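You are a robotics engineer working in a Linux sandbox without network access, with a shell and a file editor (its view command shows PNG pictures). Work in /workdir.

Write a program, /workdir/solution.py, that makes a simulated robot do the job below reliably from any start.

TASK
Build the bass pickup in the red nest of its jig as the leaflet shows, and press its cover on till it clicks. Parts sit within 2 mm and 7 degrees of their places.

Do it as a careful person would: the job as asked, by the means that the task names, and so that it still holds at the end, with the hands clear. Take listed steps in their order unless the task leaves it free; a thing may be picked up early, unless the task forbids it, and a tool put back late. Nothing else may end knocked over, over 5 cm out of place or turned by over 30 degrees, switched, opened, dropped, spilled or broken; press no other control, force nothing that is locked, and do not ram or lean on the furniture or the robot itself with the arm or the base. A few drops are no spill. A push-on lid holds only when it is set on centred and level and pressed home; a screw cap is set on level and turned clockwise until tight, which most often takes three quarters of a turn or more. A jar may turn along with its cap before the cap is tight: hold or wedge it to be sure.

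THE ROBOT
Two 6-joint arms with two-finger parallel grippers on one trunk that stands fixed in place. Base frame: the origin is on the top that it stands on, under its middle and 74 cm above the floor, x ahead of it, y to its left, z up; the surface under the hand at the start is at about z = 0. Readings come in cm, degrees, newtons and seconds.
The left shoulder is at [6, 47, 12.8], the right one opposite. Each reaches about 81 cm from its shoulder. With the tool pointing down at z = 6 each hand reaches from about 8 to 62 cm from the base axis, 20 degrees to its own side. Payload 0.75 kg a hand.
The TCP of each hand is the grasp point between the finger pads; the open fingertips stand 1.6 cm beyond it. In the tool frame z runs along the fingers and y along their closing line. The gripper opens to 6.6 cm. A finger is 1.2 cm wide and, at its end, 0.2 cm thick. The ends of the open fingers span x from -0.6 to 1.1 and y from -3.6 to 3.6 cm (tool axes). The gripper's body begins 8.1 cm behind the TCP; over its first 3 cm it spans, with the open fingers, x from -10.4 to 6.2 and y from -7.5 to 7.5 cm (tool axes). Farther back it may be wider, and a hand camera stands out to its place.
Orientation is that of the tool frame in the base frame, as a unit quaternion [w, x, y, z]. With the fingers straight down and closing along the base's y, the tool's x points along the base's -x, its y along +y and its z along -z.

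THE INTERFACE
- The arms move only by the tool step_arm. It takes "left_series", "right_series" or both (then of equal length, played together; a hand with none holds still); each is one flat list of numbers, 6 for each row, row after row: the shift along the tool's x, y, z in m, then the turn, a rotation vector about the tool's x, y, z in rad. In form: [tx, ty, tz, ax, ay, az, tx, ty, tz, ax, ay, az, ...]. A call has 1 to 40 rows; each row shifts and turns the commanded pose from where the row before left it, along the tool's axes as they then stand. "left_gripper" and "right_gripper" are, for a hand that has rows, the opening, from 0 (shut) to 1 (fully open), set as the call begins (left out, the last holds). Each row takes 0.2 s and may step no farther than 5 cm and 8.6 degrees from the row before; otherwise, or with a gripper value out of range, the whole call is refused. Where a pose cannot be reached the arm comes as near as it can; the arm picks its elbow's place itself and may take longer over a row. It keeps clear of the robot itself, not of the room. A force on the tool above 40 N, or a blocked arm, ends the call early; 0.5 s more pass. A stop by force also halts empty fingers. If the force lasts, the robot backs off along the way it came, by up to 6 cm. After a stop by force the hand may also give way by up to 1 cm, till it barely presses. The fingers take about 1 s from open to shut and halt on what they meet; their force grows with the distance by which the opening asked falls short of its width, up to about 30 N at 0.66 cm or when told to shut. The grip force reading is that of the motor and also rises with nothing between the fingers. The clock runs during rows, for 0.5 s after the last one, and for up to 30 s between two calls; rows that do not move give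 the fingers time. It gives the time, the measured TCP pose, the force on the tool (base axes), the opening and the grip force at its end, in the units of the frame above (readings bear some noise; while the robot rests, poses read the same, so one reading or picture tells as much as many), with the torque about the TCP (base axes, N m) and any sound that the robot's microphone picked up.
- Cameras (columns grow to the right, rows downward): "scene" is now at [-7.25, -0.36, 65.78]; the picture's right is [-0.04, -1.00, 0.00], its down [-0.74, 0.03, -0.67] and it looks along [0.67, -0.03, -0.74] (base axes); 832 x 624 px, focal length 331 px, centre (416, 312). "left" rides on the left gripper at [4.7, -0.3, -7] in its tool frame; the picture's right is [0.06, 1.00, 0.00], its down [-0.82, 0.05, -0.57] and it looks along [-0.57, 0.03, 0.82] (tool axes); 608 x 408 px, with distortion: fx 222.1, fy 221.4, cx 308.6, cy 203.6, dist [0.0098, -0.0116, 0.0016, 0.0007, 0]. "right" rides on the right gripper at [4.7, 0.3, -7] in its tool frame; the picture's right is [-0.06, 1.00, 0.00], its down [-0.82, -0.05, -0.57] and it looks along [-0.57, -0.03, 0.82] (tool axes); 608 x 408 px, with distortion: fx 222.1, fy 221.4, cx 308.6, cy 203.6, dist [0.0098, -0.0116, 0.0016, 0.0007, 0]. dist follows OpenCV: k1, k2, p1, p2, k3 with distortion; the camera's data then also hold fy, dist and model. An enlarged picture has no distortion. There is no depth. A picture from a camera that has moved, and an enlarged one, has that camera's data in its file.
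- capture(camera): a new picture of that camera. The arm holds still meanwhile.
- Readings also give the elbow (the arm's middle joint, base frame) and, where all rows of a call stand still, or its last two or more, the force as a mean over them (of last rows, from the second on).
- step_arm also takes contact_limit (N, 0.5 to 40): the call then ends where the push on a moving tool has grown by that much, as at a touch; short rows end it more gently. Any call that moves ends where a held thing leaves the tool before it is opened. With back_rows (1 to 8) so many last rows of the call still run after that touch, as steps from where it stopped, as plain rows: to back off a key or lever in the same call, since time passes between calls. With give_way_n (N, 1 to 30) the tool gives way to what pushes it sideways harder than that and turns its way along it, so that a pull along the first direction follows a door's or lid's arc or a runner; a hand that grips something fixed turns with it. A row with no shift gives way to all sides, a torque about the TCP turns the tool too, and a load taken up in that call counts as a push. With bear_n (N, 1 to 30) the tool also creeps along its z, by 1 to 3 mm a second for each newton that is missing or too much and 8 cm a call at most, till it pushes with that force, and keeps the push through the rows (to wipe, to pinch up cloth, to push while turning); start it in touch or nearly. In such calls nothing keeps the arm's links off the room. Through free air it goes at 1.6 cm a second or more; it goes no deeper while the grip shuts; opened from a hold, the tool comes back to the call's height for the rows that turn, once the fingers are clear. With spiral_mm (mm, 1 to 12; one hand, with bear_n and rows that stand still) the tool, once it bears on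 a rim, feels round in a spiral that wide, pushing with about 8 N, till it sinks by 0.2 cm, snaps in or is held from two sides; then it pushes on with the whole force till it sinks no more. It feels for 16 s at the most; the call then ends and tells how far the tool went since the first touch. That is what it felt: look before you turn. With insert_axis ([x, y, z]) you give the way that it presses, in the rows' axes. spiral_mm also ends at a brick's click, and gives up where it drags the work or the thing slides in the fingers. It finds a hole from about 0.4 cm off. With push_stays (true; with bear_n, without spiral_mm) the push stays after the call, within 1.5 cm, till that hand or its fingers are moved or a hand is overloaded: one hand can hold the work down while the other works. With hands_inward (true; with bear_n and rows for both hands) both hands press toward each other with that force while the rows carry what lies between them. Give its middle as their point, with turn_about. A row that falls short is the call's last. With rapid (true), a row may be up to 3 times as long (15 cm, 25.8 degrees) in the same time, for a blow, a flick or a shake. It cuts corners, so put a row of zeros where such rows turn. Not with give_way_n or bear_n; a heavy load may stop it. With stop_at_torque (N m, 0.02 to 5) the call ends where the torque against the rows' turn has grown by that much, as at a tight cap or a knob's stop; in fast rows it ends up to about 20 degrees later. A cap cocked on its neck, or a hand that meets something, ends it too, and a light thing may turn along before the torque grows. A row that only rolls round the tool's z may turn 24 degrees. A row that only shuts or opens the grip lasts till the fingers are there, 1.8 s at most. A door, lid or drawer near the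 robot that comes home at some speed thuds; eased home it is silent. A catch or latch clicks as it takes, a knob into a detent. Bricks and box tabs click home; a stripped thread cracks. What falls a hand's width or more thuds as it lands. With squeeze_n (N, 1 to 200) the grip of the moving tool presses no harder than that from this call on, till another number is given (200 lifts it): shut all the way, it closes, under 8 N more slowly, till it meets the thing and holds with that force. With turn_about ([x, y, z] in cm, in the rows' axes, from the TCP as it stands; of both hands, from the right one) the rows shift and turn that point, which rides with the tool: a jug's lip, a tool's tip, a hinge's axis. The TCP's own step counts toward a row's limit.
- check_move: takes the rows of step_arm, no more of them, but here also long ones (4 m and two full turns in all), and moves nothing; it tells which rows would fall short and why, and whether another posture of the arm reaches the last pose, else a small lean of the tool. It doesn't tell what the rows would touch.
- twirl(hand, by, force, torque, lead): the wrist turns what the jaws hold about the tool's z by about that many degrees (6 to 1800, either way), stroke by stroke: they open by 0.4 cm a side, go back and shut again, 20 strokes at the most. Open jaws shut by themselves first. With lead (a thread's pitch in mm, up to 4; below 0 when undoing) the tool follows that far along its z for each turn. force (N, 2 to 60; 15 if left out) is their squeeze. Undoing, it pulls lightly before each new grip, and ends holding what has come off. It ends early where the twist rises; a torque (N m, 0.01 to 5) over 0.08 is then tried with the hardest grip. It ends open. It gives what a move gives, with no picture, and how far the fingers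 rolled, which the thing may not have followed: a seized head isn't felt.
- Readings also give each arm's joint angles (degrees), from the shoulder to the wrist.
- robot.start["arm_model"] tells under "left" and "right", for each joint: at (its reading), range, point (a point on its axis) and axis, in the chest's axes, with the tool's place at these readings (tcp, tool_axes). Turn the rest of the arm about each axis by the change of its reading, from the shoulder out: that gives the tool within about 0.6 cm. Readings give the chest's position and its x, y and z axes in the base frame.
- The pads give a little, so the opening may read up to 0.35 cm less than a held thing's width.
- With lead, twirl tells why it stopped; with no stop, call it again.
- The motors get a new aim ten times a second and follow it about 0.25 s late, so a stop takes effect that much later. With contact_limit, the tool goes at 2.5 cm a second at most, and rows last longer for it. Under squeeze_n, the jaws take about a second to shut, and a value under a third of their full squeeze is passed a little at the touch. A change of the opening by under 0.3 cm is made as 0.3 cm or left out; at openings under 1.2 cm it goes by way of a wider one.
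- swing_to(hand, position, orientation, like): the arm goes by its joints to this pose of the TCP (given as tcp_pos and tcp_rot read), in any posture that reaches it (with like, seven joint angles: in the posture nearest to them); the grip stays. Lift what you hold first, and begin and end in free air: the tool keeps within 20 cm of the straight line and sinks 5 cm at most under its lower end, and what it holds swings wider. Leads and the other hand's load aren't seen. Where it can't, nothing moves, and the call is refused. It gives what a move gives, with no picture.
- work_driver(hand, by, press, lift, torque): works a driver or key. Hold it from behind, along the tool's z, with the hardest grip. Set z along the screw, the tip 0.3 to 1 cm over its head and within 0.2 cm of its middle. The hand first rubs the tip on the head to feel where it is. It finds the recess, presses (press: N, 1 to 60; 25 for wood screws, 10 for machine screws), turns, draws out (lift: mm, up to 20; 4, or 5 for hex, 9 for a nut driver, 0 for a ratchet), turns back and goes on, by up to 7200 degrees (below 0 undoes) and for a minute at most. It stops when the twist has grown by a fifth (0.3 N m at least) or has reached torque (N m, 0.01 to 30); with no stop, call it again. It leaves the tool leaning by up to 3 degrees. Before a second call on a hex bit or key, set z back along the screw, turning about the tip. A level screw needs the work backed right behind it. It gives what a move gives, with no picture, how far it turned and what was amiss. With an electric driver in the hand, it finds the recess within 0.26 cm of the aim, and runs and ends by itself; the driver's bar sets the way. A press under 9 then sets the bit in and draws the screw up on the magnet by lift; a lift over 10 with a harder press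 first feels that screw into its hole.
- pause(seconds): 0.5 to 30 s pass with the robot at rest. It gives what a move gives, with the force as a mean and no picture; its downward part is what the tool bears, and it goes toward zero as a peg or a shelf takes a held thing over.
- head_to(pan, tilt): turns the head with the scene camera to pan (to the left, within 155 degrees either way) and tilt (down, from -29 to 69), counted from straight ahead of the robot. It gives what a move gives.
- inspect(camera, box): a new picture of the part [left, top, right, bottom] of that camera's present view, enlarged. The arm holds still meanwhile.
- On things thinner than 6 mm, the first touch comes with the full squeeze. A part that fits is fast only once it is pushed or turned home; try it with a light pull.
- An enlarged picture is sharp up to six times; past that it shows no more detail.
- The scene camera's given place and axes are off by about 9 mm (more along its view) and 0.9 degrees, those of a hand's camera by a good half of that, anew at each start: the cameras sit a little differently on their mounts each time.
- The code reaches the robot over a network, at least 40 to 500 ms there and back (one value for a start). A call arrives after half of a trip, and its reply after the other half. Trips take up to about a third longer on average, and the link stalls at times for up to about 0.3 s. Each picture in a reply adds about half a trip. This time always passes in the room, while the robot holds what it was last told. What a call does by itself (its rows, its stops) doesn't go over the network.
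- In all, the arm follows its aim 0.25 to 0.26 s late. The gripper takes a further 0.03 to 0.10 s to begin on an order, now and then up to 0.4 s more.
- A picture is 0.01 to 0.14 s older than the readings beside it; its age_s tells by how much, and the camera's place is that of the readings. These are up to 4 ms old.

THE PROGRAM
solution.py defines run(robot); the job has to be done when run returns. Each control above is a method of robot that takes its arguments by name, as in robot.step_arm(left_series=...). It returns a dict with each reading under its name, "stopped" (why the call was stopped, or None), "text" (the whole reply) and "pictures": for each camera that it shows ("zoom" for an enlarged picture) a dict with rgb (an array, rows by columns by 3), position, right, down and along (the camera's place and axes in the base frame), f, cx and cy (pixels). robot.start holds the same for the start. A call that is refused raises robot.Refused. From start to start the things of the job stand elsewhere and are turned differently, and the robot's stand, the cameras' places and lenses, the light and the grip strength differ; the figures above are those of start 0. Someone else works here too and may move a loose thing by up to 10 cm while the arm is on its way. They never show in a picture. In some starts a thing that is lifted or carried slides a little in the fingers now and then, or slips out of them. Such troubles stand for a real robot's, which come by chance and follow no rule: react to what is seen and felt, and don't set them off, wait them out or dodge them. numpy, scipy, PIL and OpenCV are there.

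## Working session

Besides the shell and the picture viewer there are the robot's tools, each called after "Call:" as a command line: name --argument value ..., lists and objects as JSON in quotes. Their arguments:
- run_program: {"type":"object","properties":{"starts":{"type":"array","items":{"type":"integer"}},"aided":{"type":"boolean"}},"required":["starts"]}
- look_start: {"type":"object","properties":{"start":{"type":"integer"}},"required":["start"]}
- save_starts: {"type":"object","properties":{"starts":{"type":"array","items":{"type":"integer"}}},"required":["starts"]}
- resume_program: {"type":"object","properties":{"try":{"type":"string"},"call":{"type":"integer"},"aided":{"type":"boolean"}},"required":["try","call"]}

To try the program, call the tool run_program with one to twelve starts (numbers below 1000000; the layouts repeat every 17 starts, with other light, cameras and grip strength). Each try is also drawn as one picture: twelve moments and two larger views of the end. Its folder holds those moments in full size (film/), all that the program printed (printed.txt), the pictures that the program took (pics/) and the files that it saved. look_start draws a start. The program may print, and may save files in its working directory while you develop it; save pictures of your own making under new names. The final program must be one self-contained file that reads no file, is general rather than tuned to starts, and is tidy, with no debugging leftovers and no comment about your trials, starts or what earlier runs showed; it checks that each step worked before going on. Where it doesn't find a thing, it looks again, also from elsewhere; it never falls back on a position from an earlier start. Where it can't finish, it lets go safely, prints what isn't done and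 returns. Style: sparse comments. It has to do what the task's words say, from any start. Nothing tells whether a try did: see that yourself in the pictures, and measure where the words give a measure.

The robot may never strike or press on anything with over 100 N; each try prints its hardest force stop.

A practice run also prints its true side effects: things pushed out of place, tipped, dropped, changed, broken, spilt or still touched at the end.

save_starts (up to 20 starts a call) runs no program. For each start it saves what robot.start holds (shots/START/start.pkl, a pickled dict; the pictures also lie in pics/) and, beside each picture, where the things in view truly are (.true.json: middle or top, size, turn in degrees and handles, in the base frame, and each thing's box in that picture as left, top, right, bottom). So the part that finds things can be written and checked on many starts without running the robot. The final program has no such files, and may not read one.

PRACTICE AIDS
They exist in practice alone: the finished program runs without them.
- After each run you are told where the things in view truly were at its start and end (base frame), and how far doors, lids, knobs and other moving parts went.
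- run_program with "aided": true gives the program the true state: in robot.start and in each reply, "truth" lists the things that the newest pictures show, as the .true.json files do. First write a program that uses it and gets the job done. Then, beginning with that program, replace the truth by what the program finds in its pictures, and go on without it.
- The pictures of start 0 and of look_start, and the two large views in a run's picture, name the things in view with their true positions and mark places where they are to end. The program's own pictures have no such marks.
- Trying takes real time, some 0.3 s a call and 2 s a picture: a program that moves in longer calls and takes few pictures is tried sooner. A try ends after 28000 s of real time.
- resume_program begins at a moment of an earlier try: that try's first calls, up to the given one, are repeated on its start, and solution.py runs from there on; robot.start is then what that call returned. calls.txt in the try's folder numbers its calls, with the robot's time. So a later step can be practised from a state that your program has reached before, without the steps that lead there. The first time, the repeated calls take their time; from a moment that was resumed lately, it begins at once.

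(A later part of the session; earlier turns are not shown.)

```bash
cd /workdir; cat src/f_arm.py
```

```text
# The hand's frame has its origin between the fingertips, x toward the camera and z up the fingers.
HAND = pose((0.35, 0, 1.6), np.diag([1.0, -1, -1]))
WIDEST = 6.6
JOINT_LOW, JOINT_HIGH = np.array([[-110, -60, 22, -100, 18, -166], [110, 77, 160, 100, 120, 166]]) * DEG
SLACK = np.array([0.14, 0.55, 0.36, 0.14, 0.22, 0.18]) * DEG
STIFFNESS = np.array([43, 265, 227, 10, 37, 10]) * 100.0
JOINT_SETS = np.array(list(itertools.product((False, True), repeat=6)))[1:]


class Trouble(Exception):
    """A step went wrong; the job can go on after a fresh look."""


def camera_pose(picture):
    U, _, V = np.linalg.svd(np.c_[picture["right"], picture["down"], picture["along"]])
    return pose(picture["position"], U @ V)


def limits(xy, z, tilt, yaw):
    return np.sqrt(np.diag(spread(xy, z, tilt, yaw)))


WANDER = limits(0.05, 0.05, 0.1, 0.1)


class Arm:
    """Moves a hand to true poses. Friction gives each joint a dead band, whose middle and width are tracked."""

    def __init__(self, robot, side):
        self.robot, self.side, self.heard_click = robot, side, False
        self.chain = Chain(robot.start, side)
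        self.read(robot.start)
        self.command = self.chain.forward(self.q)
        self.lens = robot.start["pictures"][side]
        self.mount = inv(self.command @ HAND) @ camera_pose(self.lens)
        # Errors of the readings: six of the joints, six of the camera on the hand, three of the shoulder's place.
        self.errors = np.zeros(15)
        self.doubt = np.diag(np.r_[np.array([1.5, 1.2, 1.2, 4, 2.5, 4]) * DEG, limits(0.6, 0.6, 0.6, 0.6), [0.1] * 3] ** 2)
        # Per joint: lasting and passing shift of the dead band's middle, and its half width.
        self.band = np.c_[np.zeros((6, 2)), SLACK]
        self.band_doubt = np.array([np.diag([0.3 * s, 0, 0.25 * s]) ** 2 for s in SLACK])
        self.adrift = True

    def read(self, reply):
        self.reply = reply
        self.q = self.chain.reading(reply)
        self.width = reply[self.side + "_width"]
        self.heard_click |= any(word in str(reply.get("heard")) for word in ("snap", "click"))

    def holds(self):
        return self.width > 0.2 and self.reply[self.side + "_grasp_force"] > 4

    def hand(self, q=None):
        T = self.chain.forward((self.q if q is None else q) + self.errors[:6]) @ HAND
        return pose(T[:3, 3] + self.errors[12:], T[:3, :3])

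    def finger_hulls(self):
        return [carry(self.hand(), P) for P in finger_hulls(self.width)]

    def camera(self, q):
        return self.hand(q) @ nudge(HERE, self.errors[6:12]) @ self.mount

    def jacobian(self, q, point):
        T, J = self.chain.forward(q + self.errors[:6], True)
        return lever(point - T[:3, 3]) @ J

    def sensitivity(self, q, point):
        """How a pose that the camera sees at this point changes with the errors."""
        H = self.hand(q)
        return np.c_[self.jacobian(q, point), lever(point - H[:3, 3]) @ both(H), np.eye(6, 3)]

    def joints_for(self, H):
        q = self.chain.inverse(pose(H[:3, 3] - self.errors[12:], H[:3, :3]) @ inv(HAND)) - self.errors[:6]
        q[5] = wrap(q[5])
        return q

    def strain(self, H, bend):
        """A cost for a posture near the joints' limits, or with the elbow too straight for fine work."""
        q = self.joints_for(H)
        spare = np.minimum(q - JOINT_LOW, JOINT_HIGH - q) - np.array([0, 1, 3, 5, 3, 5]) * DEG
        if spare.min() < 0:
            return np.inf
        return 0.3 * np.exp(-spare / (8 * DEG)).sum() + max(0, (bend - q[2]) / (8 * DEG)) ** 2

    def within_reach(self, H):
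        """The pose, leant outward as far as is needed to reach it."""
        across = unit(np.cross(H[:3, 3] - self.chain.shoulder, UP))
        for _ in range(40):
            if self.joints_for(H)[2] > JOINT_LOW[2]:
                break
            H = nudge(H, np.r_[0, 0, 0, across * DEG])
        return H

    def aim(self, q, way):
        """The joint commands that hold q, or with way = 1 or -1 put a joint on the brink of moving that way."""
        out = self.chain.upper * np.sin(q[1]), self.chain.fore * np.sin(q[1] + q[2])
        sag = np.array([0, 0.032 * out[0] + 0.024 * out[1], 0.007 * out[1], 0, 0, 0]) * DEG
        return q - sag + self.band[:, 0] + self.band[:, 1] + way * (self.band[:, 2] + sag * [0, 0.42, 0, 0, 0, 0])

    def jitter(self):
        """How far each joint ends from its aim, as a rule."""
        return np.linalg.norm(np.linalg.solve(self.chain.forward(self.q, True)[1], np.diag(WANDER)), axis=1)

    def send(self, rows, **options):
        self.read(self.robot.step_arm(**{self.side + "_series": np.ravel(rows).tolist()}, **options))
        if self.reply["stopped"]:
            self.adrift = True
            raise Trouble(self.reply["stopped"])

    def anchor(self):
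        """Makes the robot's commanded pose the one that is kept here."""
        self.command, self.adrift = self.chain.forward(self.aim(self.q, 0)), False
        x, y, z, w = Rotation.from_matrix(self.command[:3, :3]).as_quat().tolist()
        try:
            self.read(self.robot.swing_to(hand=self.side, position=self.command[:3, 3].tolist(), orientation=[w, x, y, z],
                                          like=self.reply[self.side + "_joint angles"]))
        except self.robot.Refused:
            trace("anchor refused")  #DEV
            self.adrift = True

    def play(self, aims, **options):
        if self.adrift:
            self.anchor()
        rows = []
        for q in aims:
            more, self.command = rows_between(self.command, self.chain.forward(q))
            rows += more
        for first in range(0, len(rows), 40):
            self.send(rows[first:first + 40], **options)

    def drive(self, path, free=True, **options):
        """Runs through joint readings. A move in free air also tells where the dead bands lie."""
        aims, way, start = [], np.zeros(6), self.q
        for before, q in zip([start, *path], path):
            turn = np.where(np.abs(q - before) > 0.01 * DEG, np.sign(q - before), way)
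            if ((turn != way) & (np.abs(q - before) > 0.15 * DEG)).any():
                aims.append(self.aim(before, turn))
            aims.append(self.aim(q, way := turn))
        lead = aims[-1]
        self.play(aims + [lead] * (2 + (len(path) > 1)) + [self.aim(path[-1], 0)], **options)
        note("drive", side=self.side, start=start, goal=path[-1], way=way, lead=lead, end=self.q, band=self.band.copy(), n=len(path), free=free)  #DEV
        if np.abs(self.q - path[-1]).max() > 3.5 * DEG and len(path) > 1:
            trace("short", np.degrees(self.q - path[-1]))  #DEV
            self.adrift = True
            raise Trouble("the arm fell short")
        if free:
            self.learn(start, path[-1], way, lead)

    def learn(self, start, goal, way, lead):
        travel, jitter = min(3 * np.abs(goal - start)[:3].max(), 1), self.jitter()
        fade = np.array([1, 0.7 - 0.5 * travel, 1])
        misses = lead - self.aim(self.q, way) + self.band[:, 1] * (1 - fade[1])
        self.band *= fade
        for j in range(6):
            P = self.band_doubt[j] * np.outer(fade, fade)
            P += np.diag([(0.03 + 0.1 * travel) * SLACK[j], np.sqrt(1 - fade[1] ** 2) * jitter[j], 0.01 * SLACK[j]]) ** 2
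            if way[j]:
                h = np.array([1, 1, way[j]])
                stuck = (self.q[j] - start[j]) * way[j] < 0.2 * jitter[j]
                miss = misses[j] + way[j] * 0.6 * jitter[j] * stuck
                gain = P @ h / (h @ P @ h + (0.8 * jitter[j]) ** 2)
                self.band[j] += gain * np.clip(miss, -3 * jitter[j], 3 * jitter[j])
                P -= np.outer(gain, h @ P)
            self.band_doubt[j] = P

    def line(self, a, b, pace=2.5):
        A, B = self.chain.forward(a), self.chain.forward(b)
        count = int(max(norm(B[:3, 3] - A[:3, 3]) / pace, np.abs(b - a).max() / (2.8 * pace * DEG))) + 1
        path = []
        for t in np.arange(1, count) / count:
            T = A + t * (B - A)
            T[:3, 2] = unit(T[:3, 2])
            path.append(np.r_[self.chain.inverse(T)[:5], a[5] + t * (b[5] - a[5])])
        return path + [b]

    def route(self, goals, pace=2.5):
        path = [self.q]
        for H in goals:
            path += self.line(path[-1], self.joints_for(self.within_reach(H)), pace)
        return path[1:]

    def fingers(self, opening):
        return {} if opening is None else {self.side + "_gripper": min(opening / WIDEST, 1.0)}

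    def go(self, *goals, pace=2.5, opening=None):
        """Along straight lines through free air."""
        self.drive(self.route(goals, pace), **self.fingers(opening))

    def miss(self, T, U, tolerance):
        """How far the point U of the hand is from T, in tolerances."""
        return gap(T, self.hand() @ U) / tolerance

    def correct(self, T, U, tolerance, free=True):
        """One small move of the point U toward T, with as few joints as will do, since each adds its jitter."""
        miss = self.miss(T, U, tolerance)
        J = self.jacobian(self.q, (self.hand() @ U)[:3, 3]) / tolerance[:, None]
        options, jitter = [], 0.7 * self.jitter()
        for used in JOINT_SETS:
            step = np.zeros(6)
            step[used] = np.linalg.solve(J[:, used].T @ J[:, used] + np.eye(used.sum()) * 300, J[:, used].T @ miss)
            options.append((norm(miss - J @ step) ** 2 + norm(J * jitter * used) ** 2, step))
        self.drive([self.q + min(options, key=lambda option: option[0])[1]], free)

    def trim(self, T, tolerance, U=HERE, tries=8):
        for k in range(tries):
            if norm(self.miss(T, U, tolerance)) < 1 + 0.08 * k:
                break
            self.correct(T, U, tolerance)
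        trace("  trim", k, self.miss(T, U, tolerance) * tolerance * [10, 10, 10, 57, 57, 57], level=2)  #DEV

    def sink(self, T, U=HERE, stride=0.35, way=UP):
        """Lowers the point U to T in light steps, and tells how much height is left where it is held up."""
        stalls = 0
        for _ in range(int(((self.hand() @ U)[2, 3] - T[2, 3]) / stride * 2) + 5):
            left = (self.hand() @ U)[2, 3] - T[2, 3]
            if left < 0.05 or stalls == 2:
                break
            step = min(left + 0.06 * stalls, stride)
            self.correct(lifted(T, left - step, way), U, limits(0.035, 0.05, 0.8, 0.4), free=False)
            gone = left + T[2, 3] - (self.hand() @ U)[2, 3]
            stalls = stalls + 1 if gone < 0.25 * step else 0
            trace("  sink", step, gone, gap(self.hand() @ U, T)[:2] * 10, level=2)  #DEV
        return (self.hand() @ U)[2, 3] - T[2, 3]

    def grip(self, opening, squeeze=15):
        self.send(np.zeros((7, 6)), squeeze_n=squeeze, **self.fingers(opening))

    def push(self, force):
        """Presses straight down with about this many newtons, or up to the robot's own limit, and lets up again."""
        torque = self.jacobian(self.q, self.hand()[:3, 3])[2] * -force
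        start = self.aim(self.q, np.sign(torque) * [0, 1, 1, 0, 0, 0])
        with contextlib.suppress(Trouble):
            self.play([start + t * torque / STIFFNESS for t in (0, 0.2, 0.4, 0.6, 0.8, 1, 1, 1, 1)])
        trace(" pushed", force, self.hand()[:3, 3], np.array(self.reply[self.side + "_ft_force"]), self.heard_click, self.reply["stopped"])  #DEV
        self.play([self.aim(self.q, 0)] * 2)

    def look(self, points, margin=25, least=170):
        """An enlarged picture of these points, with the fingers masked."""
        eye = carry(inv(self.camera(self.q)), points)
        uv = eye[:, :2] / np.maximum(eye[:, 2:], 1) * self.lens["f"] + [self.lens["cx"], self.lens["cy"]]
        size = np.array(self.lens["rgb"].shape[1::-1])
        low, high = np.clip(uv.min(0) - margin, 0, size), np.clip(uv.max(0) + margin, 0, size)
        span = size * np.clip(((high - low) / size).max(), least / size[0], 1)
        low = np.clip((low + high - span) / 2, 0, size - span)
        box = np.r_[low, low + span].astype(int).tolist()
        view = View(self.robot.inspect(camera=self.side, box=box)["pictures"]["zoom"], self.camera(self.q))
        view.free = ~view.blot(self.finger_hulls(), 4)
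        note("look", side=self.side, q=self.q, camera=view.camera, hand=self.hand(), width=self.width)  #DEV
        return view
```

```bash
cd /workdir; cat src/h_survey.py
```

```text
# ---------------------------------------------------------------- the survey of the table

TABLE_X, TABLE_Y = (-3.0, 66.0), (-48.0, 54.0)
LEAFLET_LEAN, CLUTTER_HEIGHT = 20 * DEG, 7.2
# Other pale sticks lie about, so a spacer has to match better than other parts, by this much.
SPACER_MARGIN = 0.17
ON_SIDE, ON_FLANK = about_y(90 * DEG), rot([90 * DEG, 0, 0])


def lies(shape, spot, view):
    """The poses in which a shape may lie at a level spot, the upright one first."""
    x, y, _ = carry(inv(spot), view.camera[:3, 3])
    fallen = {SPACER: [ON_FLANK], MAGNET: [ON_FLANK], COIL: [ON_FLANK],
              POLE: [about_z(np.arctan2(y, x) + turn * DEG) @ ON_SIDE for turn in range(-75, 90, 30)]}
    return [spot @ pose(UP * (np.abs(R) @ shape.size)[2] / 2 - R[:, 2] * shape.size[2] / 2, R)
            for R in [np.eye(3), *fallen.get(shape, [])]]


def mosaic(tiles):
    """Joins enlarged pictures of one camera."""
    f = np.mean([t["f"] for t in tiles])
    low = np.min([np.array([-t["cx"], -t["cy"]]) * f / t["f"] for t in tiles], 0)
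    high = np.max([(np.array(t["rgb"].shape[1::-1]) - [t["cx"], t["cy"]]) * f / t["f"] for t in tiles], 0)
    size = tuple((high - low).astype(int))
    total = np.zeros((4, *size[::-1]), np.float32)
    for t in tiles:
        k = f / t["f"]
        place = np.c_[k * np.eye(2), (k - 1) / 2 - low - k * np.array([t["cx"], t["cy"]])]
        rows, columns = (np.minimum(np.arange(n), np.arange(n)[::-1]) for n in t["rgb"].shape[:2])
        weight = np.minimum.outer(rows, columns).astype(np.float32)
        for layer, colour in enumerate([*cv2.split(t["rgb"]), 1]):
            total[layer] += cv2.warpAffine(weight * colour, place, size)
    total[:3] /= np.maximum(total[3], 1e-3)
    return {"rgb": cv2.merge(list(total[:3].astype(np.uint8))), "f": f, "cx": -low[0], "cy": -low[1]}


def disc(radius):
    return cv2.getStructuringElement(cv2.MORPH_ELLIPSE, (2 * int(radius) + 1,) * 2)


def peaks(score, least, apart, most):
    score = score.copy()
    for _ in range(most):
        cell = np.unravel_index(score.argmax(), score.shape)
        if score[cell] < least:
            return
        yield cell, score[cell]
        cv2.circle(score, (int(cell[1]), int(cell[0])), int(apart), -1, -1)


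class Survey(View):
    """A wide view of the table. Each thing found is struck out of the maps of colours."""

    def __init__(self, picture, camera, hulls=()):
        super().__init__(picture, camera)
        self.free = ~self.blot(hulls, 8)
        self.scale = self.f / norm(camera[:3, 3] - self.on_level(self.size / 2, 0))
        red, green, blue = (np.log(self.light[..., k] - 32) for k in range(3))
        warmth, level, crimson = red - blue, (red + green + blue) / 3, green - blue < 0.45 * (red - green)
        del red, green, blue
        headroom, middle = np.float32(np.log(263)) - level, self.on_table((8, 48), (-30, 40))
        warmth -= np.median(warmth[middle])
        level -= np.median(level[middle])
        wood = ((np.abs(warmth) < 0.15) & (np.abs(level) < 0.3) & self.free).astype(np.float32)
        window = (int(14 * self.scale),) * 2
        for m in (warmth, level):
            m -= cv2.blur(m * wood, window) / (cv2.blur(wood, window) + 0.02)
        self.grey = ramp(-warmth, 0.1, 0.22)
        self.pale = ramp(level / np.clip(headroom + level, 0.1, 0.5), 0.36, 0.72)
        self.steel = np.maximum(self.grey * ramp(level, -0.7, -0.4), ramp(np.float32(self.rgb.min(2)), 224, 247))
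        self.red = (warmth > 0.4) & crimson
        self.marked = (np.abs(warmth) > 0.2) | (self.pale > 0.83)
        self.open = np.ones(self.free.shape, bool)
        self.leaflets = []

    def ground(self, z=0.0):
        """The points of a level plane that a coarse grid of pixels looks at."""
        return self.on_level(np.stack(np.meshgrid(*(np.arange(1.5, n, 4) for n in self.size)), -1), z)

    def enlarged(self, mask):
        return cv2.resize(mask.astype(np.uint8), self.size.tolist(), interpolation=cv2.INTER_NEAREST) > 0

    def on_table(self, xs, ys):
        """The pixels that show a rectangle of the table."""
        x, y, _ = np.moveaxis(P := self.ground(), -1, 0)
        ahead = (P - self.camera[:3, 3]) @ self.camera[:3, 2] > 0
        return self.enlarged((x > xs[0]) & (x < xs[1]) & (y > ys[0]) & (y < ys[1]) & ahead) & self.free

    def find_leaflets(self):
        """Notes the feet of the leaflets, which hide the back of the table: first and last y, slope and offset."""
        cell, eye = 0.2, self.camera[:3, 3]
        rows = int((min(self.on_level([self.size[0] / 2, 30], 0)[0], TABLE_X[1]) - TABLE_X[0]) / cell)
        back, rear = self.from_above(self.marked, 0, cell)[rows - 1:rows - 110:-1], TABLE_X[0] + rows * cell
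        hidden = back[:20].mean(0) > 0.5
        x = rear - (np.cumsum(back - 0.3, 0).argmax(0)[hidden] + 1.5) * cell
        y = np.arange(*TABLE_Y, cell)[hidden]
        for run in np.split(np.arange(len(y)), np.flatnonzero(np.diff(y) > 10) + 1):
            if len(run) > 15:
                slope, offset = median_line(y[run], x[run])
                start = eye[0] - eye[2] * np.tan(LEAFLET_LEAN)
                share = (offset - start) / (rear - 10 * cell - start)
                self.leaflets.append((*(eye[1] + share * (y[run[[0, -1]]] - eye[1])), slope, offset))

    def in_leaflet(self, P, margin=0.7):
        x, y, inside = P[..., 0] - P[..., 2] * np.tan(LEAFLET_LEAN), P[..., 1], np.zeros(P.shape[:-1], bool)
        for first, last, slope, offset in self.leaflets:
            inside |= (x + margin > offset + slope * y) & (y > first - 0.5 - margin) & (y < last + 0.5 + margin)
        return inside

    def strike(self, shape, T):
        hulls = [carry(T, P) for P in shape.hull()]
        self.open = self.open & ~self.blot(hulls, 2)
        self.marked = self.marked & ~self.blot(hulls, int(0.5 * self.scale))

    def strike_big(self, in_leaflet):
        """Strikes out the leaflets, the robot, and what reaches in from the sides."""
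        P = self.ground()
        paper = self.enlarged(np.any([in_leaflet(self.ground(z), 0.3 + z / 4) for z in (0, 4, 8, 12)], 0))
        self.marked &= ~paper
        self.open &= self.on_table(TABLE_X, TABLE_Y) & ~paper & self.enlarged(np.linalg.norm(P, axis=2) > 6)
        rim = self.enlarged((P[..., 1] < TABLE_Y[0] + 1) | (P[..., 1] > TABLE_Y[1] - 1))
        solid = cv2.morphologyEx(((self.grey > 0.5) & self.open).astype(np.uint8), cv2.MORPH_OPEN, disc(self.scale))
        for contour in cv2.findContours(solid, cv2.RETR_EXTERNAL, cv2.CHAIN_APPROX_SIMPLE)[0]:
            region = cv2.fillConvexPoly(np.zeros_like(solid), cv2.convexHull(contour), 1)
            if rim[region > 0].any():
                self.open &= cv2.dilate(region, disc(4)) == 0

    def strike_long(self):
        """Strikes out pale wood that is too long to be a spacer."""
        pale = cv2.morphologyEx(((self.pale > 0.5) & self.open).astype(np.uint8), cv2.MORPH_OPEN, disc(2))
        for contour in cv2.findContours(pale, cv2.RETR_EXTERNAL, cv2.CHAIN_APPROX_SIMPLE)[0]:
            sides = cv2.minAreaRect(self.on_level(contour[:, 0], 1.0)[:, :2].astype(np.float32))[1]
            if max(sides) > 13:
                region = cv2.drawContours(np.zeros_like(pale), [contour], 0, 1, -1)
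                self.open &= cv2.dilate(region, disc(0.3 * self.scale)) == 0

    def from_above(self, image, z, cell):
        x, y = np.meshgrid(np.arange(*TABLE_X, cell), np.arange(*TABLE_Y, cell), indexing="ij")
        uv = self.project(np.dstack([x, y, np.full(x.shape, z)]))
        return self.sample(np.multiply(image, self.open, dtype=np.float32), uv) * self.shows(uv)

    def patches(self, shape, colour, most):
        """Level poses at which a patch of the colour has the shape's plan."""
        cell = float(np.clip(shape.size[1] / 8, 0.125, 0.3))
        above = self.from_above(colour, 0.75 * shape.solids[0][1], cell)
        axis = np.arange(-(count := int(norm(shape.size[:2]) / 2 / cell) + 6), count + 1) * cell
        grid = np.stack(np.meshgrid(axis, axis, indexing="ij"), -1)
        best, yaws = np.zeros_like(above), np.zeros(above.shape)
        for yaw in np.arange(0, np.pi, 5 * DEG):
            d = np.min([outline.distance(grid @ about_z(yaw)[:2, :2]) for outline, _ in shape.solids], 0)
            inside, ring = d < 0, (d > 0.2) & (d < 0.8)
            match = cv2.filter2D(above, -1, inside / inside.sum() - ring / ring.sum())
            yaws[match > best], best = yaw, np.maximum(best, match)
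        return [(flat(TABLE_X[0] + i * cell, TABLE_Y[0] + j * cell, 0, yaws[i, j]), score)
                for (i, j), score in peaks(best, 0.3, 0.4 * shape.size[0] / cell, most)]

    def jig(self):
        fits = [locate(self, [(JIG, HERE)], guess, spread(0.6, 1.0, 1.0, 3)) for guess, _ in self.patches(NEST, self.red, 3)]
        return max(fits, key=lambda fit: fit.score, default=None)

    def parts(self, shape, count, others, least):
        """The best matches of a shape, count at the most."""
        found = []
        if shape is SPACER:
            self.strike_long()
        for guess, colour in self.patches(shape, self.pale if shape in (COVER, SPACER) else self.grey, 4 * count):
            if sum(rank > 1.1 for rank, _ in found) >= count and colour < 0.6:
                break
            near = neighbours(others, guess, shape.size[0] / 2 + 2)
            fits = [locate(self, [(shape, HERE)], T, spread(0.3, 0.2, 0.5, 3), near, 3) for T in lies(shape, guess, self)]
            fit = max(fits, key=lambda fit: fit.merit + 0.06 * (fit is fits[0]))
            if fit.score < 0.72 and colour > 0.6:
                leaning = locate(self, [(shape, HERE)], lifted(guess, 0.4), spread(0.4, 0.3, 6, 4), near, 3)
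                fit = leaning if leaning.merit > fit.merit + 0.08 else fit
            if fit.score > least + SPACER_MARGIN * (shape is SPACER):
                found.append((fit.score + 0.5 * colour, fit))
        fits = [fit for rank, fit in sorted(found, key=lambda item: -item[0])[:count] if rank > least + 0.4]
        for fit in fits:
            self.strike(shape, fit.T)
        return fits

    def known_edges(self, others):
        mask = np.zeros(self.free.shape, np.uint8)
        for k, (shape, T) in enumerate(others):
            i = visible(self, shape, T, neighbours(others[:k] + others[k + 1:], T, 7))
            for u, v in self.project(carry(T, shape.P[i])).astype(int).tolist():
                cv2.circle(mask, (u, v), int(0.17 * self.scale), 1, -1)
        return mask > 0

    def rummage(self, shape, others, allowed):
        """The best matches of a shape, lying anyhow, with the edges that the other things do not account for."""
        view = copy.copy(self)
        view.free, view.grains = self.on_table(TABLE_X, TABLE_Y) & ~self.known_edges(others), {}
        strength = ramp(np.linalg.norm(view.grain(1), axis=2), 0.25, 0.7)
        strength = cv2.GaussianBlur(strength, (0, 0), max(0.2 * shape.size[0], 0.5) * self.scale)
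        pixels = [cell[::-1] for cell, _ in peaks(strength, 0.02, (0.25 * shape.size[0] + 1) * self.scale, 40)]
        found = []
        for uv in [uv for uv in pixels if allowed(self.on_level(uv, 1.0))][:7]:
            near = neighbours(others, pose(self.on_level(uv, 1.0)), shape.size[0] / 2 + 3)
            for yaw in [0] if shape is POLE else np.arange(9) * np.pi / 9:
                for T in lies(shape, flat(*self.on_level(uv, 1.0)[:2], 0, yaw), self):
                    T = settled(shape, lifted(T, 1.0 - middle_of(shape, T)[2]), near, self)
                    fit = locate(view, [(shape, HERE)], T, spread(0.4 + 0.09 * shape.size[0], 0.5, 8, 9), near, 2)
                    whole = fit.score > 0.45 and fit.count > 0.55 * len(visible(self, shape, fit.T))
                    if whole and sunk_in(shape, fit.T, near) < 0.3 and (shape is not SPACER or self.is_pale(shape, fit.T)):
                        found.append((fit.score - shine_through(self, shape, fit.T, near) / 2, fit))
        trace("rummage", shape.name, *[np.r_[fit.T[:3, 3], e].round(2) for e, fit in sorted(found, key=lambda item: -item[0])[:3]])  #DEV
        return [fit for evidence, fit in sorted(found, key=lambda item: -item[0]) if evidence > 0.48]

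    def matches(self, shape, count, others, least):
        return self.poles(count, others, least) if shape is POLE else self.parts(shape, count, others, least)

    def suspects(self, shape, others, allowed):
        """Fits of all that may be a lost part, the likelier first."""
        yield from copy.copy(self).matches(shape, 3, others, 0.41)
        yield from self.rummage(shape, others, allowed)

    def pole_spots(self, others):
        """Specks of grey or glare on the wood, and edges on the jig or the rack that are not theirs: pixel, floor, strength."""
        specks = cv2.GaussianBlur(self.from_above(self.steel, 1.5, 0.125), (0, 0), 2.4)
        specks -= 2 * cv2.GaussianBlur(specks, (0, 0), 10)
        for (i, j), strength in peaks(specks, 0.2, 9, 24):
            yield self.project([TABLE_X[0] + i * 0.125, TABLE_Y[0] + j * 0.125, 1.5]), 0.0, strength
        for shape, T in others:
            if shape in (JIG, RACK):
                strange = self.blot([carry(T, shape.hull()[0])]) & ~self.known_edges(neighbours(others, T, 9))
                energy = cv2.GaussianBlur(np.linalg.norm(self.grain(1), axis=2) * strange, (0, 0), 0.5 * self.scale)
                for (v, u), strength in peaks(energy, 0.17, 1.5 * self.scale, 4):
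                    yield np.array([u, v]), shape.solids[0][1], min(strength + 0.1, 0.45)

    def poles(self, count, others, least):
        found = []
        for uv, floor, strength in self.pole_spots(others):
            x, y, _ = self.on_level(uv, floor + (1.2 if floor else POLE_HEIGHT))
            near = neighbours(others, flat(x, y), 3)
            guesses = [flat(x, y, floor)]
            if not floor and any(shape is JIG for shape, _ in near):
                guesses.append(flat(*self.on_level(uv, PLATE_TOP + POLE_HEIGHT)[:2], PLATE_TOP))
            fits = [locate(self, [(POLE, HERE)], T, spread(0.45 if floor else 0.2, 0.06, 1, 1), near, 2) for T in guesses]
            if max(fit.score for fit in fits) < 0.62:
                guesses = lies(POLE, flat(*self.on_level(uv, floor + 0.8)[:2], floor), self)[1:]
                fits += [locate(self, [(POLE, HERE)], T, spread(0.3, 0.06, 1, 12), near, 3) for T in guesses]
            fits = [fit for fit in fits if supported(POLE, fit.T, near)]
            if fits:
                fit = max(fits, key=lambda fit: fit.merit - 0.06 * (lean_of(fit.T) > 1))
                found.append((fit.merit + 2 * strength, fit))
        kept = []
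        for rank, fit in sorted(found, key=lambda item: -item[0]):
            apart = all(norm(middle_of(POLE, fit.T) - middle_of(POLE, other.T)) > 1.2 for other in kept)
            if rank > 0.2 + 2.4 * least and apart and len(kept) < count:
                kept.append(fit)
                self.strike(POLE, fit.T)
        return kept

    def is_pale(self, shape, T):
        return self.sample(self.pale, self.project(carry(T, shape.P * [0.9, 0.5, 0.5] + UP * shape.size[2] / 4))[None]).mean() > 0.15

    def is_marked(self, P):
        u = np.clip(self.project(P), 0, self.size - 1).astype(int)
        return self.marked[u[:, 1], u[:, 0]]

    def crowded(self, P):
        """Which points may lie in the leaflets, or in things that have no model."""
        low = (P[:, 2] < CLUTTER_HEIGHT) & self.is_marked(P) & self.is_marked(P * [1, 1, 0])
        return low | self.in_leaflet(P)


def middle_of(shape, T):
    return carry(T, UP * shape.size[2] / 2)


def neighbours(placed, T, reach):
    return [(shape, U) for shape, U in placed if shape.distance(carry(inv(U), T[:3, 3])) < reach]


def foot_of(shape, T):
    return middle_of(shape, T) - UP * (np.abs(T[2, :3]) @ shape.size) / 2


def sunk_in(shape, T, others, share=85):
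    """How deep the lower side of a thing at T lies in the table or in others; below zero if it is above them."""
    P = carry(T, np.vstack(shape.hull(0.4)))
    depths = [other.height_at(Q := carry(inv(U), P)) - Q[:, 2] for other, U in others]
    return np.percentile(np.max([-P[:, 2], *depths], 0), share)


def settled(shape, T, others, view):
    """T shifted along the line of sight, till the thing rests on the table or on the others."""
    for _ in range(2):
        T = lifted(T, sunk_in(shape, T, others, 94), view.camera[:3, 3] - middle_of(shape, T))
    return T


def leanings(shape, T, others, view):
    """Poses that look much like T, and in which a thing has tipped till it rests on the others."""
    middle, along = pose(middle_of(shape, T)), T[:3, 0]
    for roll in (-25, 0, 25):
        turns = [rot(np.cross(UP, along) * pitch * DEG) @ rot(along * roll * DEG) for pitch in range(-28, 29, 4)]
        poses = [settled(shape, middle @ pose(R=R) @ inv(middle) @ T, others, view) for R in turns]
        yield min(poses, key=lambda U: middle_of(shape, U)[2])


def supported(shape, T, others):
    """Whether a thing at T stands on the table or on one of the others, and in none of them."""
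    middle, foot = middle_of(shape, T), foot_of(shape, T)
    room = [other.distance(carry(inv(U), [middle, foot])) for other, U in others]
    return all(a > 0.2 and b > -0.25 for a, b in room) and min([foot[2]] + [b for _, b in room]) < 0.25
```

```bash
cd /workdir; cat src/i_plan.py
```

```text
# ---------------------------------------------------------------- planning grasps and paths

def flank_of(shape):
    return pose((0, -shape.size[1] / 2, shape.size[2] / 2), ON_FLANK.T)


# Grips per shape: frame, width, heights of the fingertips with their cost and most lean, shifts with their cost.
GRIPS = {
    BASE: [(HERE, 4.8, [(0.27, 0, 16)], {0: 0, 0.8: 0.3, 1.5: 0.6, 2.5: 1.5})],
    MAGNET: [(HERE, 1.19, [(0.42, 0, 35), (0.22, 0.8, 45)], {0: 0, 1: 0.4, 2: 1.2}),
             (flank_of(MAGNET), 0.9, [(0.62, 0, 25)], {0: 0, 1: 0.4, 2: 1.2})],
    SPACER: [(HERE, 0.495, [(0.42, 0, 35)], {0: 0, 1: 0.2, 2: 0.6, 2.6: 1.2}),
             (flat(0, 0, 0, 90 * DEG), 6.0, [(0.42, 1.5, 55), (0.2, 1.6, 55), (0, 1.7, 55)], {0: 0, 0.25: 0.3})],
    COIL: [(HERE, 2.3, [(0.5, 0, 45), (0.88, 0.6, 25)], {0: 0, 1: 0.4, 2: 1.0, 2.8: 1.8}),
           (flank_of(COIL), 1.2, [(0.9, 0, 25)], {0: 0, 1: 0.4, 2: 1.0})],
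    POLE: [(HERE, 0.95, [(1.15, 0, 55), (1.45, 0.5, 55)], {0: 0, 0.2: 0.6}),
           (flank_of(POLE), POLE_HEIGHT, [(0.25, 0, 16)], {0: 0, 0.35: 0.4})],
    COVER: [(HERE, 5.3, [(1.0, 0, 45), (1.55, 0.5, 45)], {0: 0, 1: 0.3, 2: 0.9, 3: 1.8})]}
SQUEEZES = {BASE: 30, COIL: 24, MAGNET: 24}
LEANS = (0, 8, 16, 25, 35, 45, 55)
SPARES = ((1.0, 0), (0.6, 0.4), (0.35, 1.0))
NO_LOAD = np.zeros((0, 3))
TURN_OVER = rot([np.pi, 0, 0])
BODY = np.array([[x, y, z] for x in (-3.5, 0, 3.5) for y in np.linspace(-7.5, 7.5, 7) for z in (9.7, 13)]
                + [[x, y, z] for x, low in ((-10.4, 10.5), (-8, 9.7), (-5.5, 9.7), (6.2, 8.5)) for y in (-2.8, 0, 2.8)
                   for z in (low, 13.5)]
                + [[x, y, z] for x in (-3, 3) for y in (-3, 3) for z in (17, 21)])


@functools.cache
def finger_points(opening):
    corners = np.vstack(finger_hulls(opening, (0, 0.3, 0.7, 1.2, 2, 3, 4.2, 5.5))).reshape(-1, 4, 3)
    return np.vstack([corners[:, a] + t * (corners[:, b] - corners[:, a])
                      for a, b in ((0, 3), (1, 2)) for t in (0, 0.25, 0.5, 0.75, 1)])


@functools.cache
def grasps(shape):
    """Cost, width and pose of the hand in the part's frame, the best first."""
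    found = []
    for frame, width, tips, shifts in GRIPS[shape]:
        for (tip, a, most), (shift, b), lean in itertools.product(tips, shifts.items(), LEANS):
            for x, angle in itertools.product({shift, -shift}, {lean * DEG, -lean * DEG} if lean <= most else ()):
                G = pose((x - 0.15 * np.sin(angle), 0, tip + 0.5 * abs(np.sin(angle))), about_y(angle))
                cost = a + b + lean / (25 if shape is POLE else 12) * (1.3 if angle > 0 else 1)
                found.append((cost, width, frame @ G))
    return sorted(found, key=lambda grasp: grasp[0])


def likenesses(shape, T):
    """The poses that look the same as T."""
    turns = [flat(0, 0, 0, a) for a in np.linspace(0, 2 * np.pi, 16 if shape is POLE else 2, endpoint=False)]
    if lean_of(T) > 1:
        turns += [U @ pose(UP * shape.size[2], TURN_OVER) for U in turns]
    return [T @ U for U in turns]


def swung(T, G):
    """The poses into which fingers that close askew at G turn a bar that lies at T."""
    pivot = pose(carry(T, G[:3, 3]))
    return [pivot @ flat(0, 0, 0, angle * DEG) @ inv(pivot) @ T for angle in (-45, -25, 25, 45)]


def on_edge(shape, T):
    """A pose at T from which a part falls flat when it is let go of."""
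    return T @ pose((0, -shape.size[1] / 2, 0)) @ pose(R=rot([45 * DEG, 0, 0])) @ pose((0, shape.size[1] / 2, 0))


def way_out(H):
    """The steepest way that runs along the pads."""
    return UP - H[2, 1] * H[:3, 1]


def tightness(room):
    return np.inf if room < -0.04 else 3.0 * np.exp(-room / 0.13)


class Room:
    """What a hand has to keep clear of."""

    def __init__(self, placed, survey, arms, failures):
        self.placed, self.survey, self.failures = placed, survey, failures
        self.inverses = [inv(T) for _, T in placed]
        self.middles = np.array([T[:3, 3] for _, T in placed])
        self.radii = np.array([norm(shape.size) / 2 + 2.5 for shape, _ in placed])
        self.columns = [((0, 0), 3.2, 99), ((0, 0), 5.5, 2)]
        for arm in arms:
            self.columns += [(arm.chain.shoulder[:2], radius, top) for radius, top in ((6.5, 16), (10.8, 13), (12, 8))]

    def gaps(self, P):
        """How far the points are beside and above each solid near them."""
        pairs = [(np.linalg.norm(P[:, :2] - middle, axis=1) - radius, P[:, 2] - top) for middle, radius, top in self.columns]
        off = np.linalg.norm(np.maximum(0, np.maximum(P.min(0) - self.middles, self.middles - P.max(0))), axis=1)
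        for k in np.flatnonzero(off < self.radii):
            Q = carry(self.inverses[k], P)
            pairs += [(outline.distance(Q[:, :2]), np.abs(Q[:, 2] - top / 2) - top / 2)
                      for outline, top in self.placed[k][0].solids]
        return np.hstack(pairs)

    def distance(self, P):
        return self.gaps(P).max(0).min()

    def crowding(self, P):
        return np.inf if self.survey.in_leaflet(P, -0.2).any() else 20 * self.survey.crowded(P).mean() ** 0.5

    def cost(self, H, opening, drops=(0.0,)):
        """The cost of having the hand at H, or at the best of some heights above it, and that height."""
        fingers, body = carry(H, finger_points(opening)), carry(H, BODY)
        if fingers[:, 2].min() < 0.03:
            return np.inf, 0.0
        beside, above = self.gaps(fingers)
        beside, above = beside[beside < 1], above[beside < 1]
        cost, drop = min((tightness(beside[above + drop < 0.05].min(initial=1)) + 2 * drop, drop) for drop in drops)
        if cost < np.inf:
            cost += tightness((min(self.distance(body), body[:, 2].min()) - 0.5) / 4)
            cost += self.crowding(np.vstack([fingers, body]))
            cost += sum(np.abs(H - F)[:3].max(0) @ [4, 4, 4, 1.5] < 1 for F in self.failures)
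        return cost, drop

    def passage(self, H, opening, load=NO_LOAD):
        """The cost of passing through a pose at speed."""
        P = carry(H, np.vstack([*finger_hulls(opening), BODY, load]))
        return 3 * max(0, 1.2 - self.distance(P)) + self.crowding(P - 0.7 * UP)


class Move:
    """A part's way in one grasp G to an end pose, which is a seat or a spot on the table. taken is its pose in the
    hand as it was gripped, play how far it may be from that, and held where it was last seen in the hand."""

    def __init__(self, cost, arm, G, width, part, start, opening, end, seat):
        self.cost, self.arm, self.G, self.width, self.part = cost, arm, G, width, part
        self.turn, self.opening, self.end, self.seat = inv(part.T) @ start, opening, end, seat
        self.shape, self.held = part.shape, inv(G)
        self.taken, self.play = self.held, np.array([0.06, 0.02, 0.04, 0.3 * DEG, 0.6 * DEG, 0.3 * DEG])


def loose_by(width):
    return min(max(width + 0.5, 1.25), WIDEST)


def cheapest(arm, poses, G, bend, rate, bound):
    """The pose, of some given as (cost, pose), that is best to hold in the grasp G: its cost, itself, and what else
    rate gives besides the cost of the hand's pose."""
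    best = (np.inf, None, None)
    poses = [(cost, T, T @ G) for cost, T in poses if cost < bound]
    poses = [(cost + 3 * abs(H[2, 1]) + arm.strain(H, bend * DEG), T, H) for cost, T, H in poses if H[2, 2] > 0.5]
    for strain, T, H in sorted(poses, key=lambda item: item[0]):
        if strain > min(bound, best[0] - 0.05):
            break
        cost, detail = rate(H)
        if strain + cost < best[0]:
            best = (strain + cost, T, detail)
    return best


def best_move(arms, rooms, ends, seat=None, bound=30.0):
    """The cheapest way to bring one of some parts, each given with the room round it, to one of the ends."""
    best, drops, bend = None, seat.drops if seat else (0.0,), 52 if seat else 42
    shape = next(iter(rooms)).shape
    for (grip, width, G), arm in itertools.product(grasps(shape), arms):
        if seat and lean_of(G) > 40 * DEG:
            continue
        swings = seat is None and shape in (MAGNET, SPACER) and G[1, 1] > 0.9
        put = None
        for part, room in rooms.items():
            def rate(H):
                across = width + swings * 3.1 * abs(H[:3, 1] @ part.T[:3, 0])
                openings = [(min(max(across + spare, 1.2 - extra / 4), WIDEST), extra) for spare, extra in SPARES]
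                return min((room.cost(H, opening)[0] + extra, opening) for opening, extra in openings)

            starts = [(0, T) for T in likenesses(shape, part.T)]
            starts += [(4, U) for _, T in starts if swings for U in swung(T, G)]
            if all((T @ G)[2, 2] < 0.5 for _, T in starts):
                continue
            if put is None:
                put = cheapest(arm, ends, G, bend, lambda H: room.cost(H, loose_by(width), drops), bound - grip)
            take = cheapest(arm, starts, G, 38, rate, bound - grip - put[0])
            if grip + put[0] + take[0] < bound - 0.05:
                bound = grip + put[0] + take[0]
                best = Move(bound, arm, G, width, part, *take[1:], put[1], seat)
    return best
```

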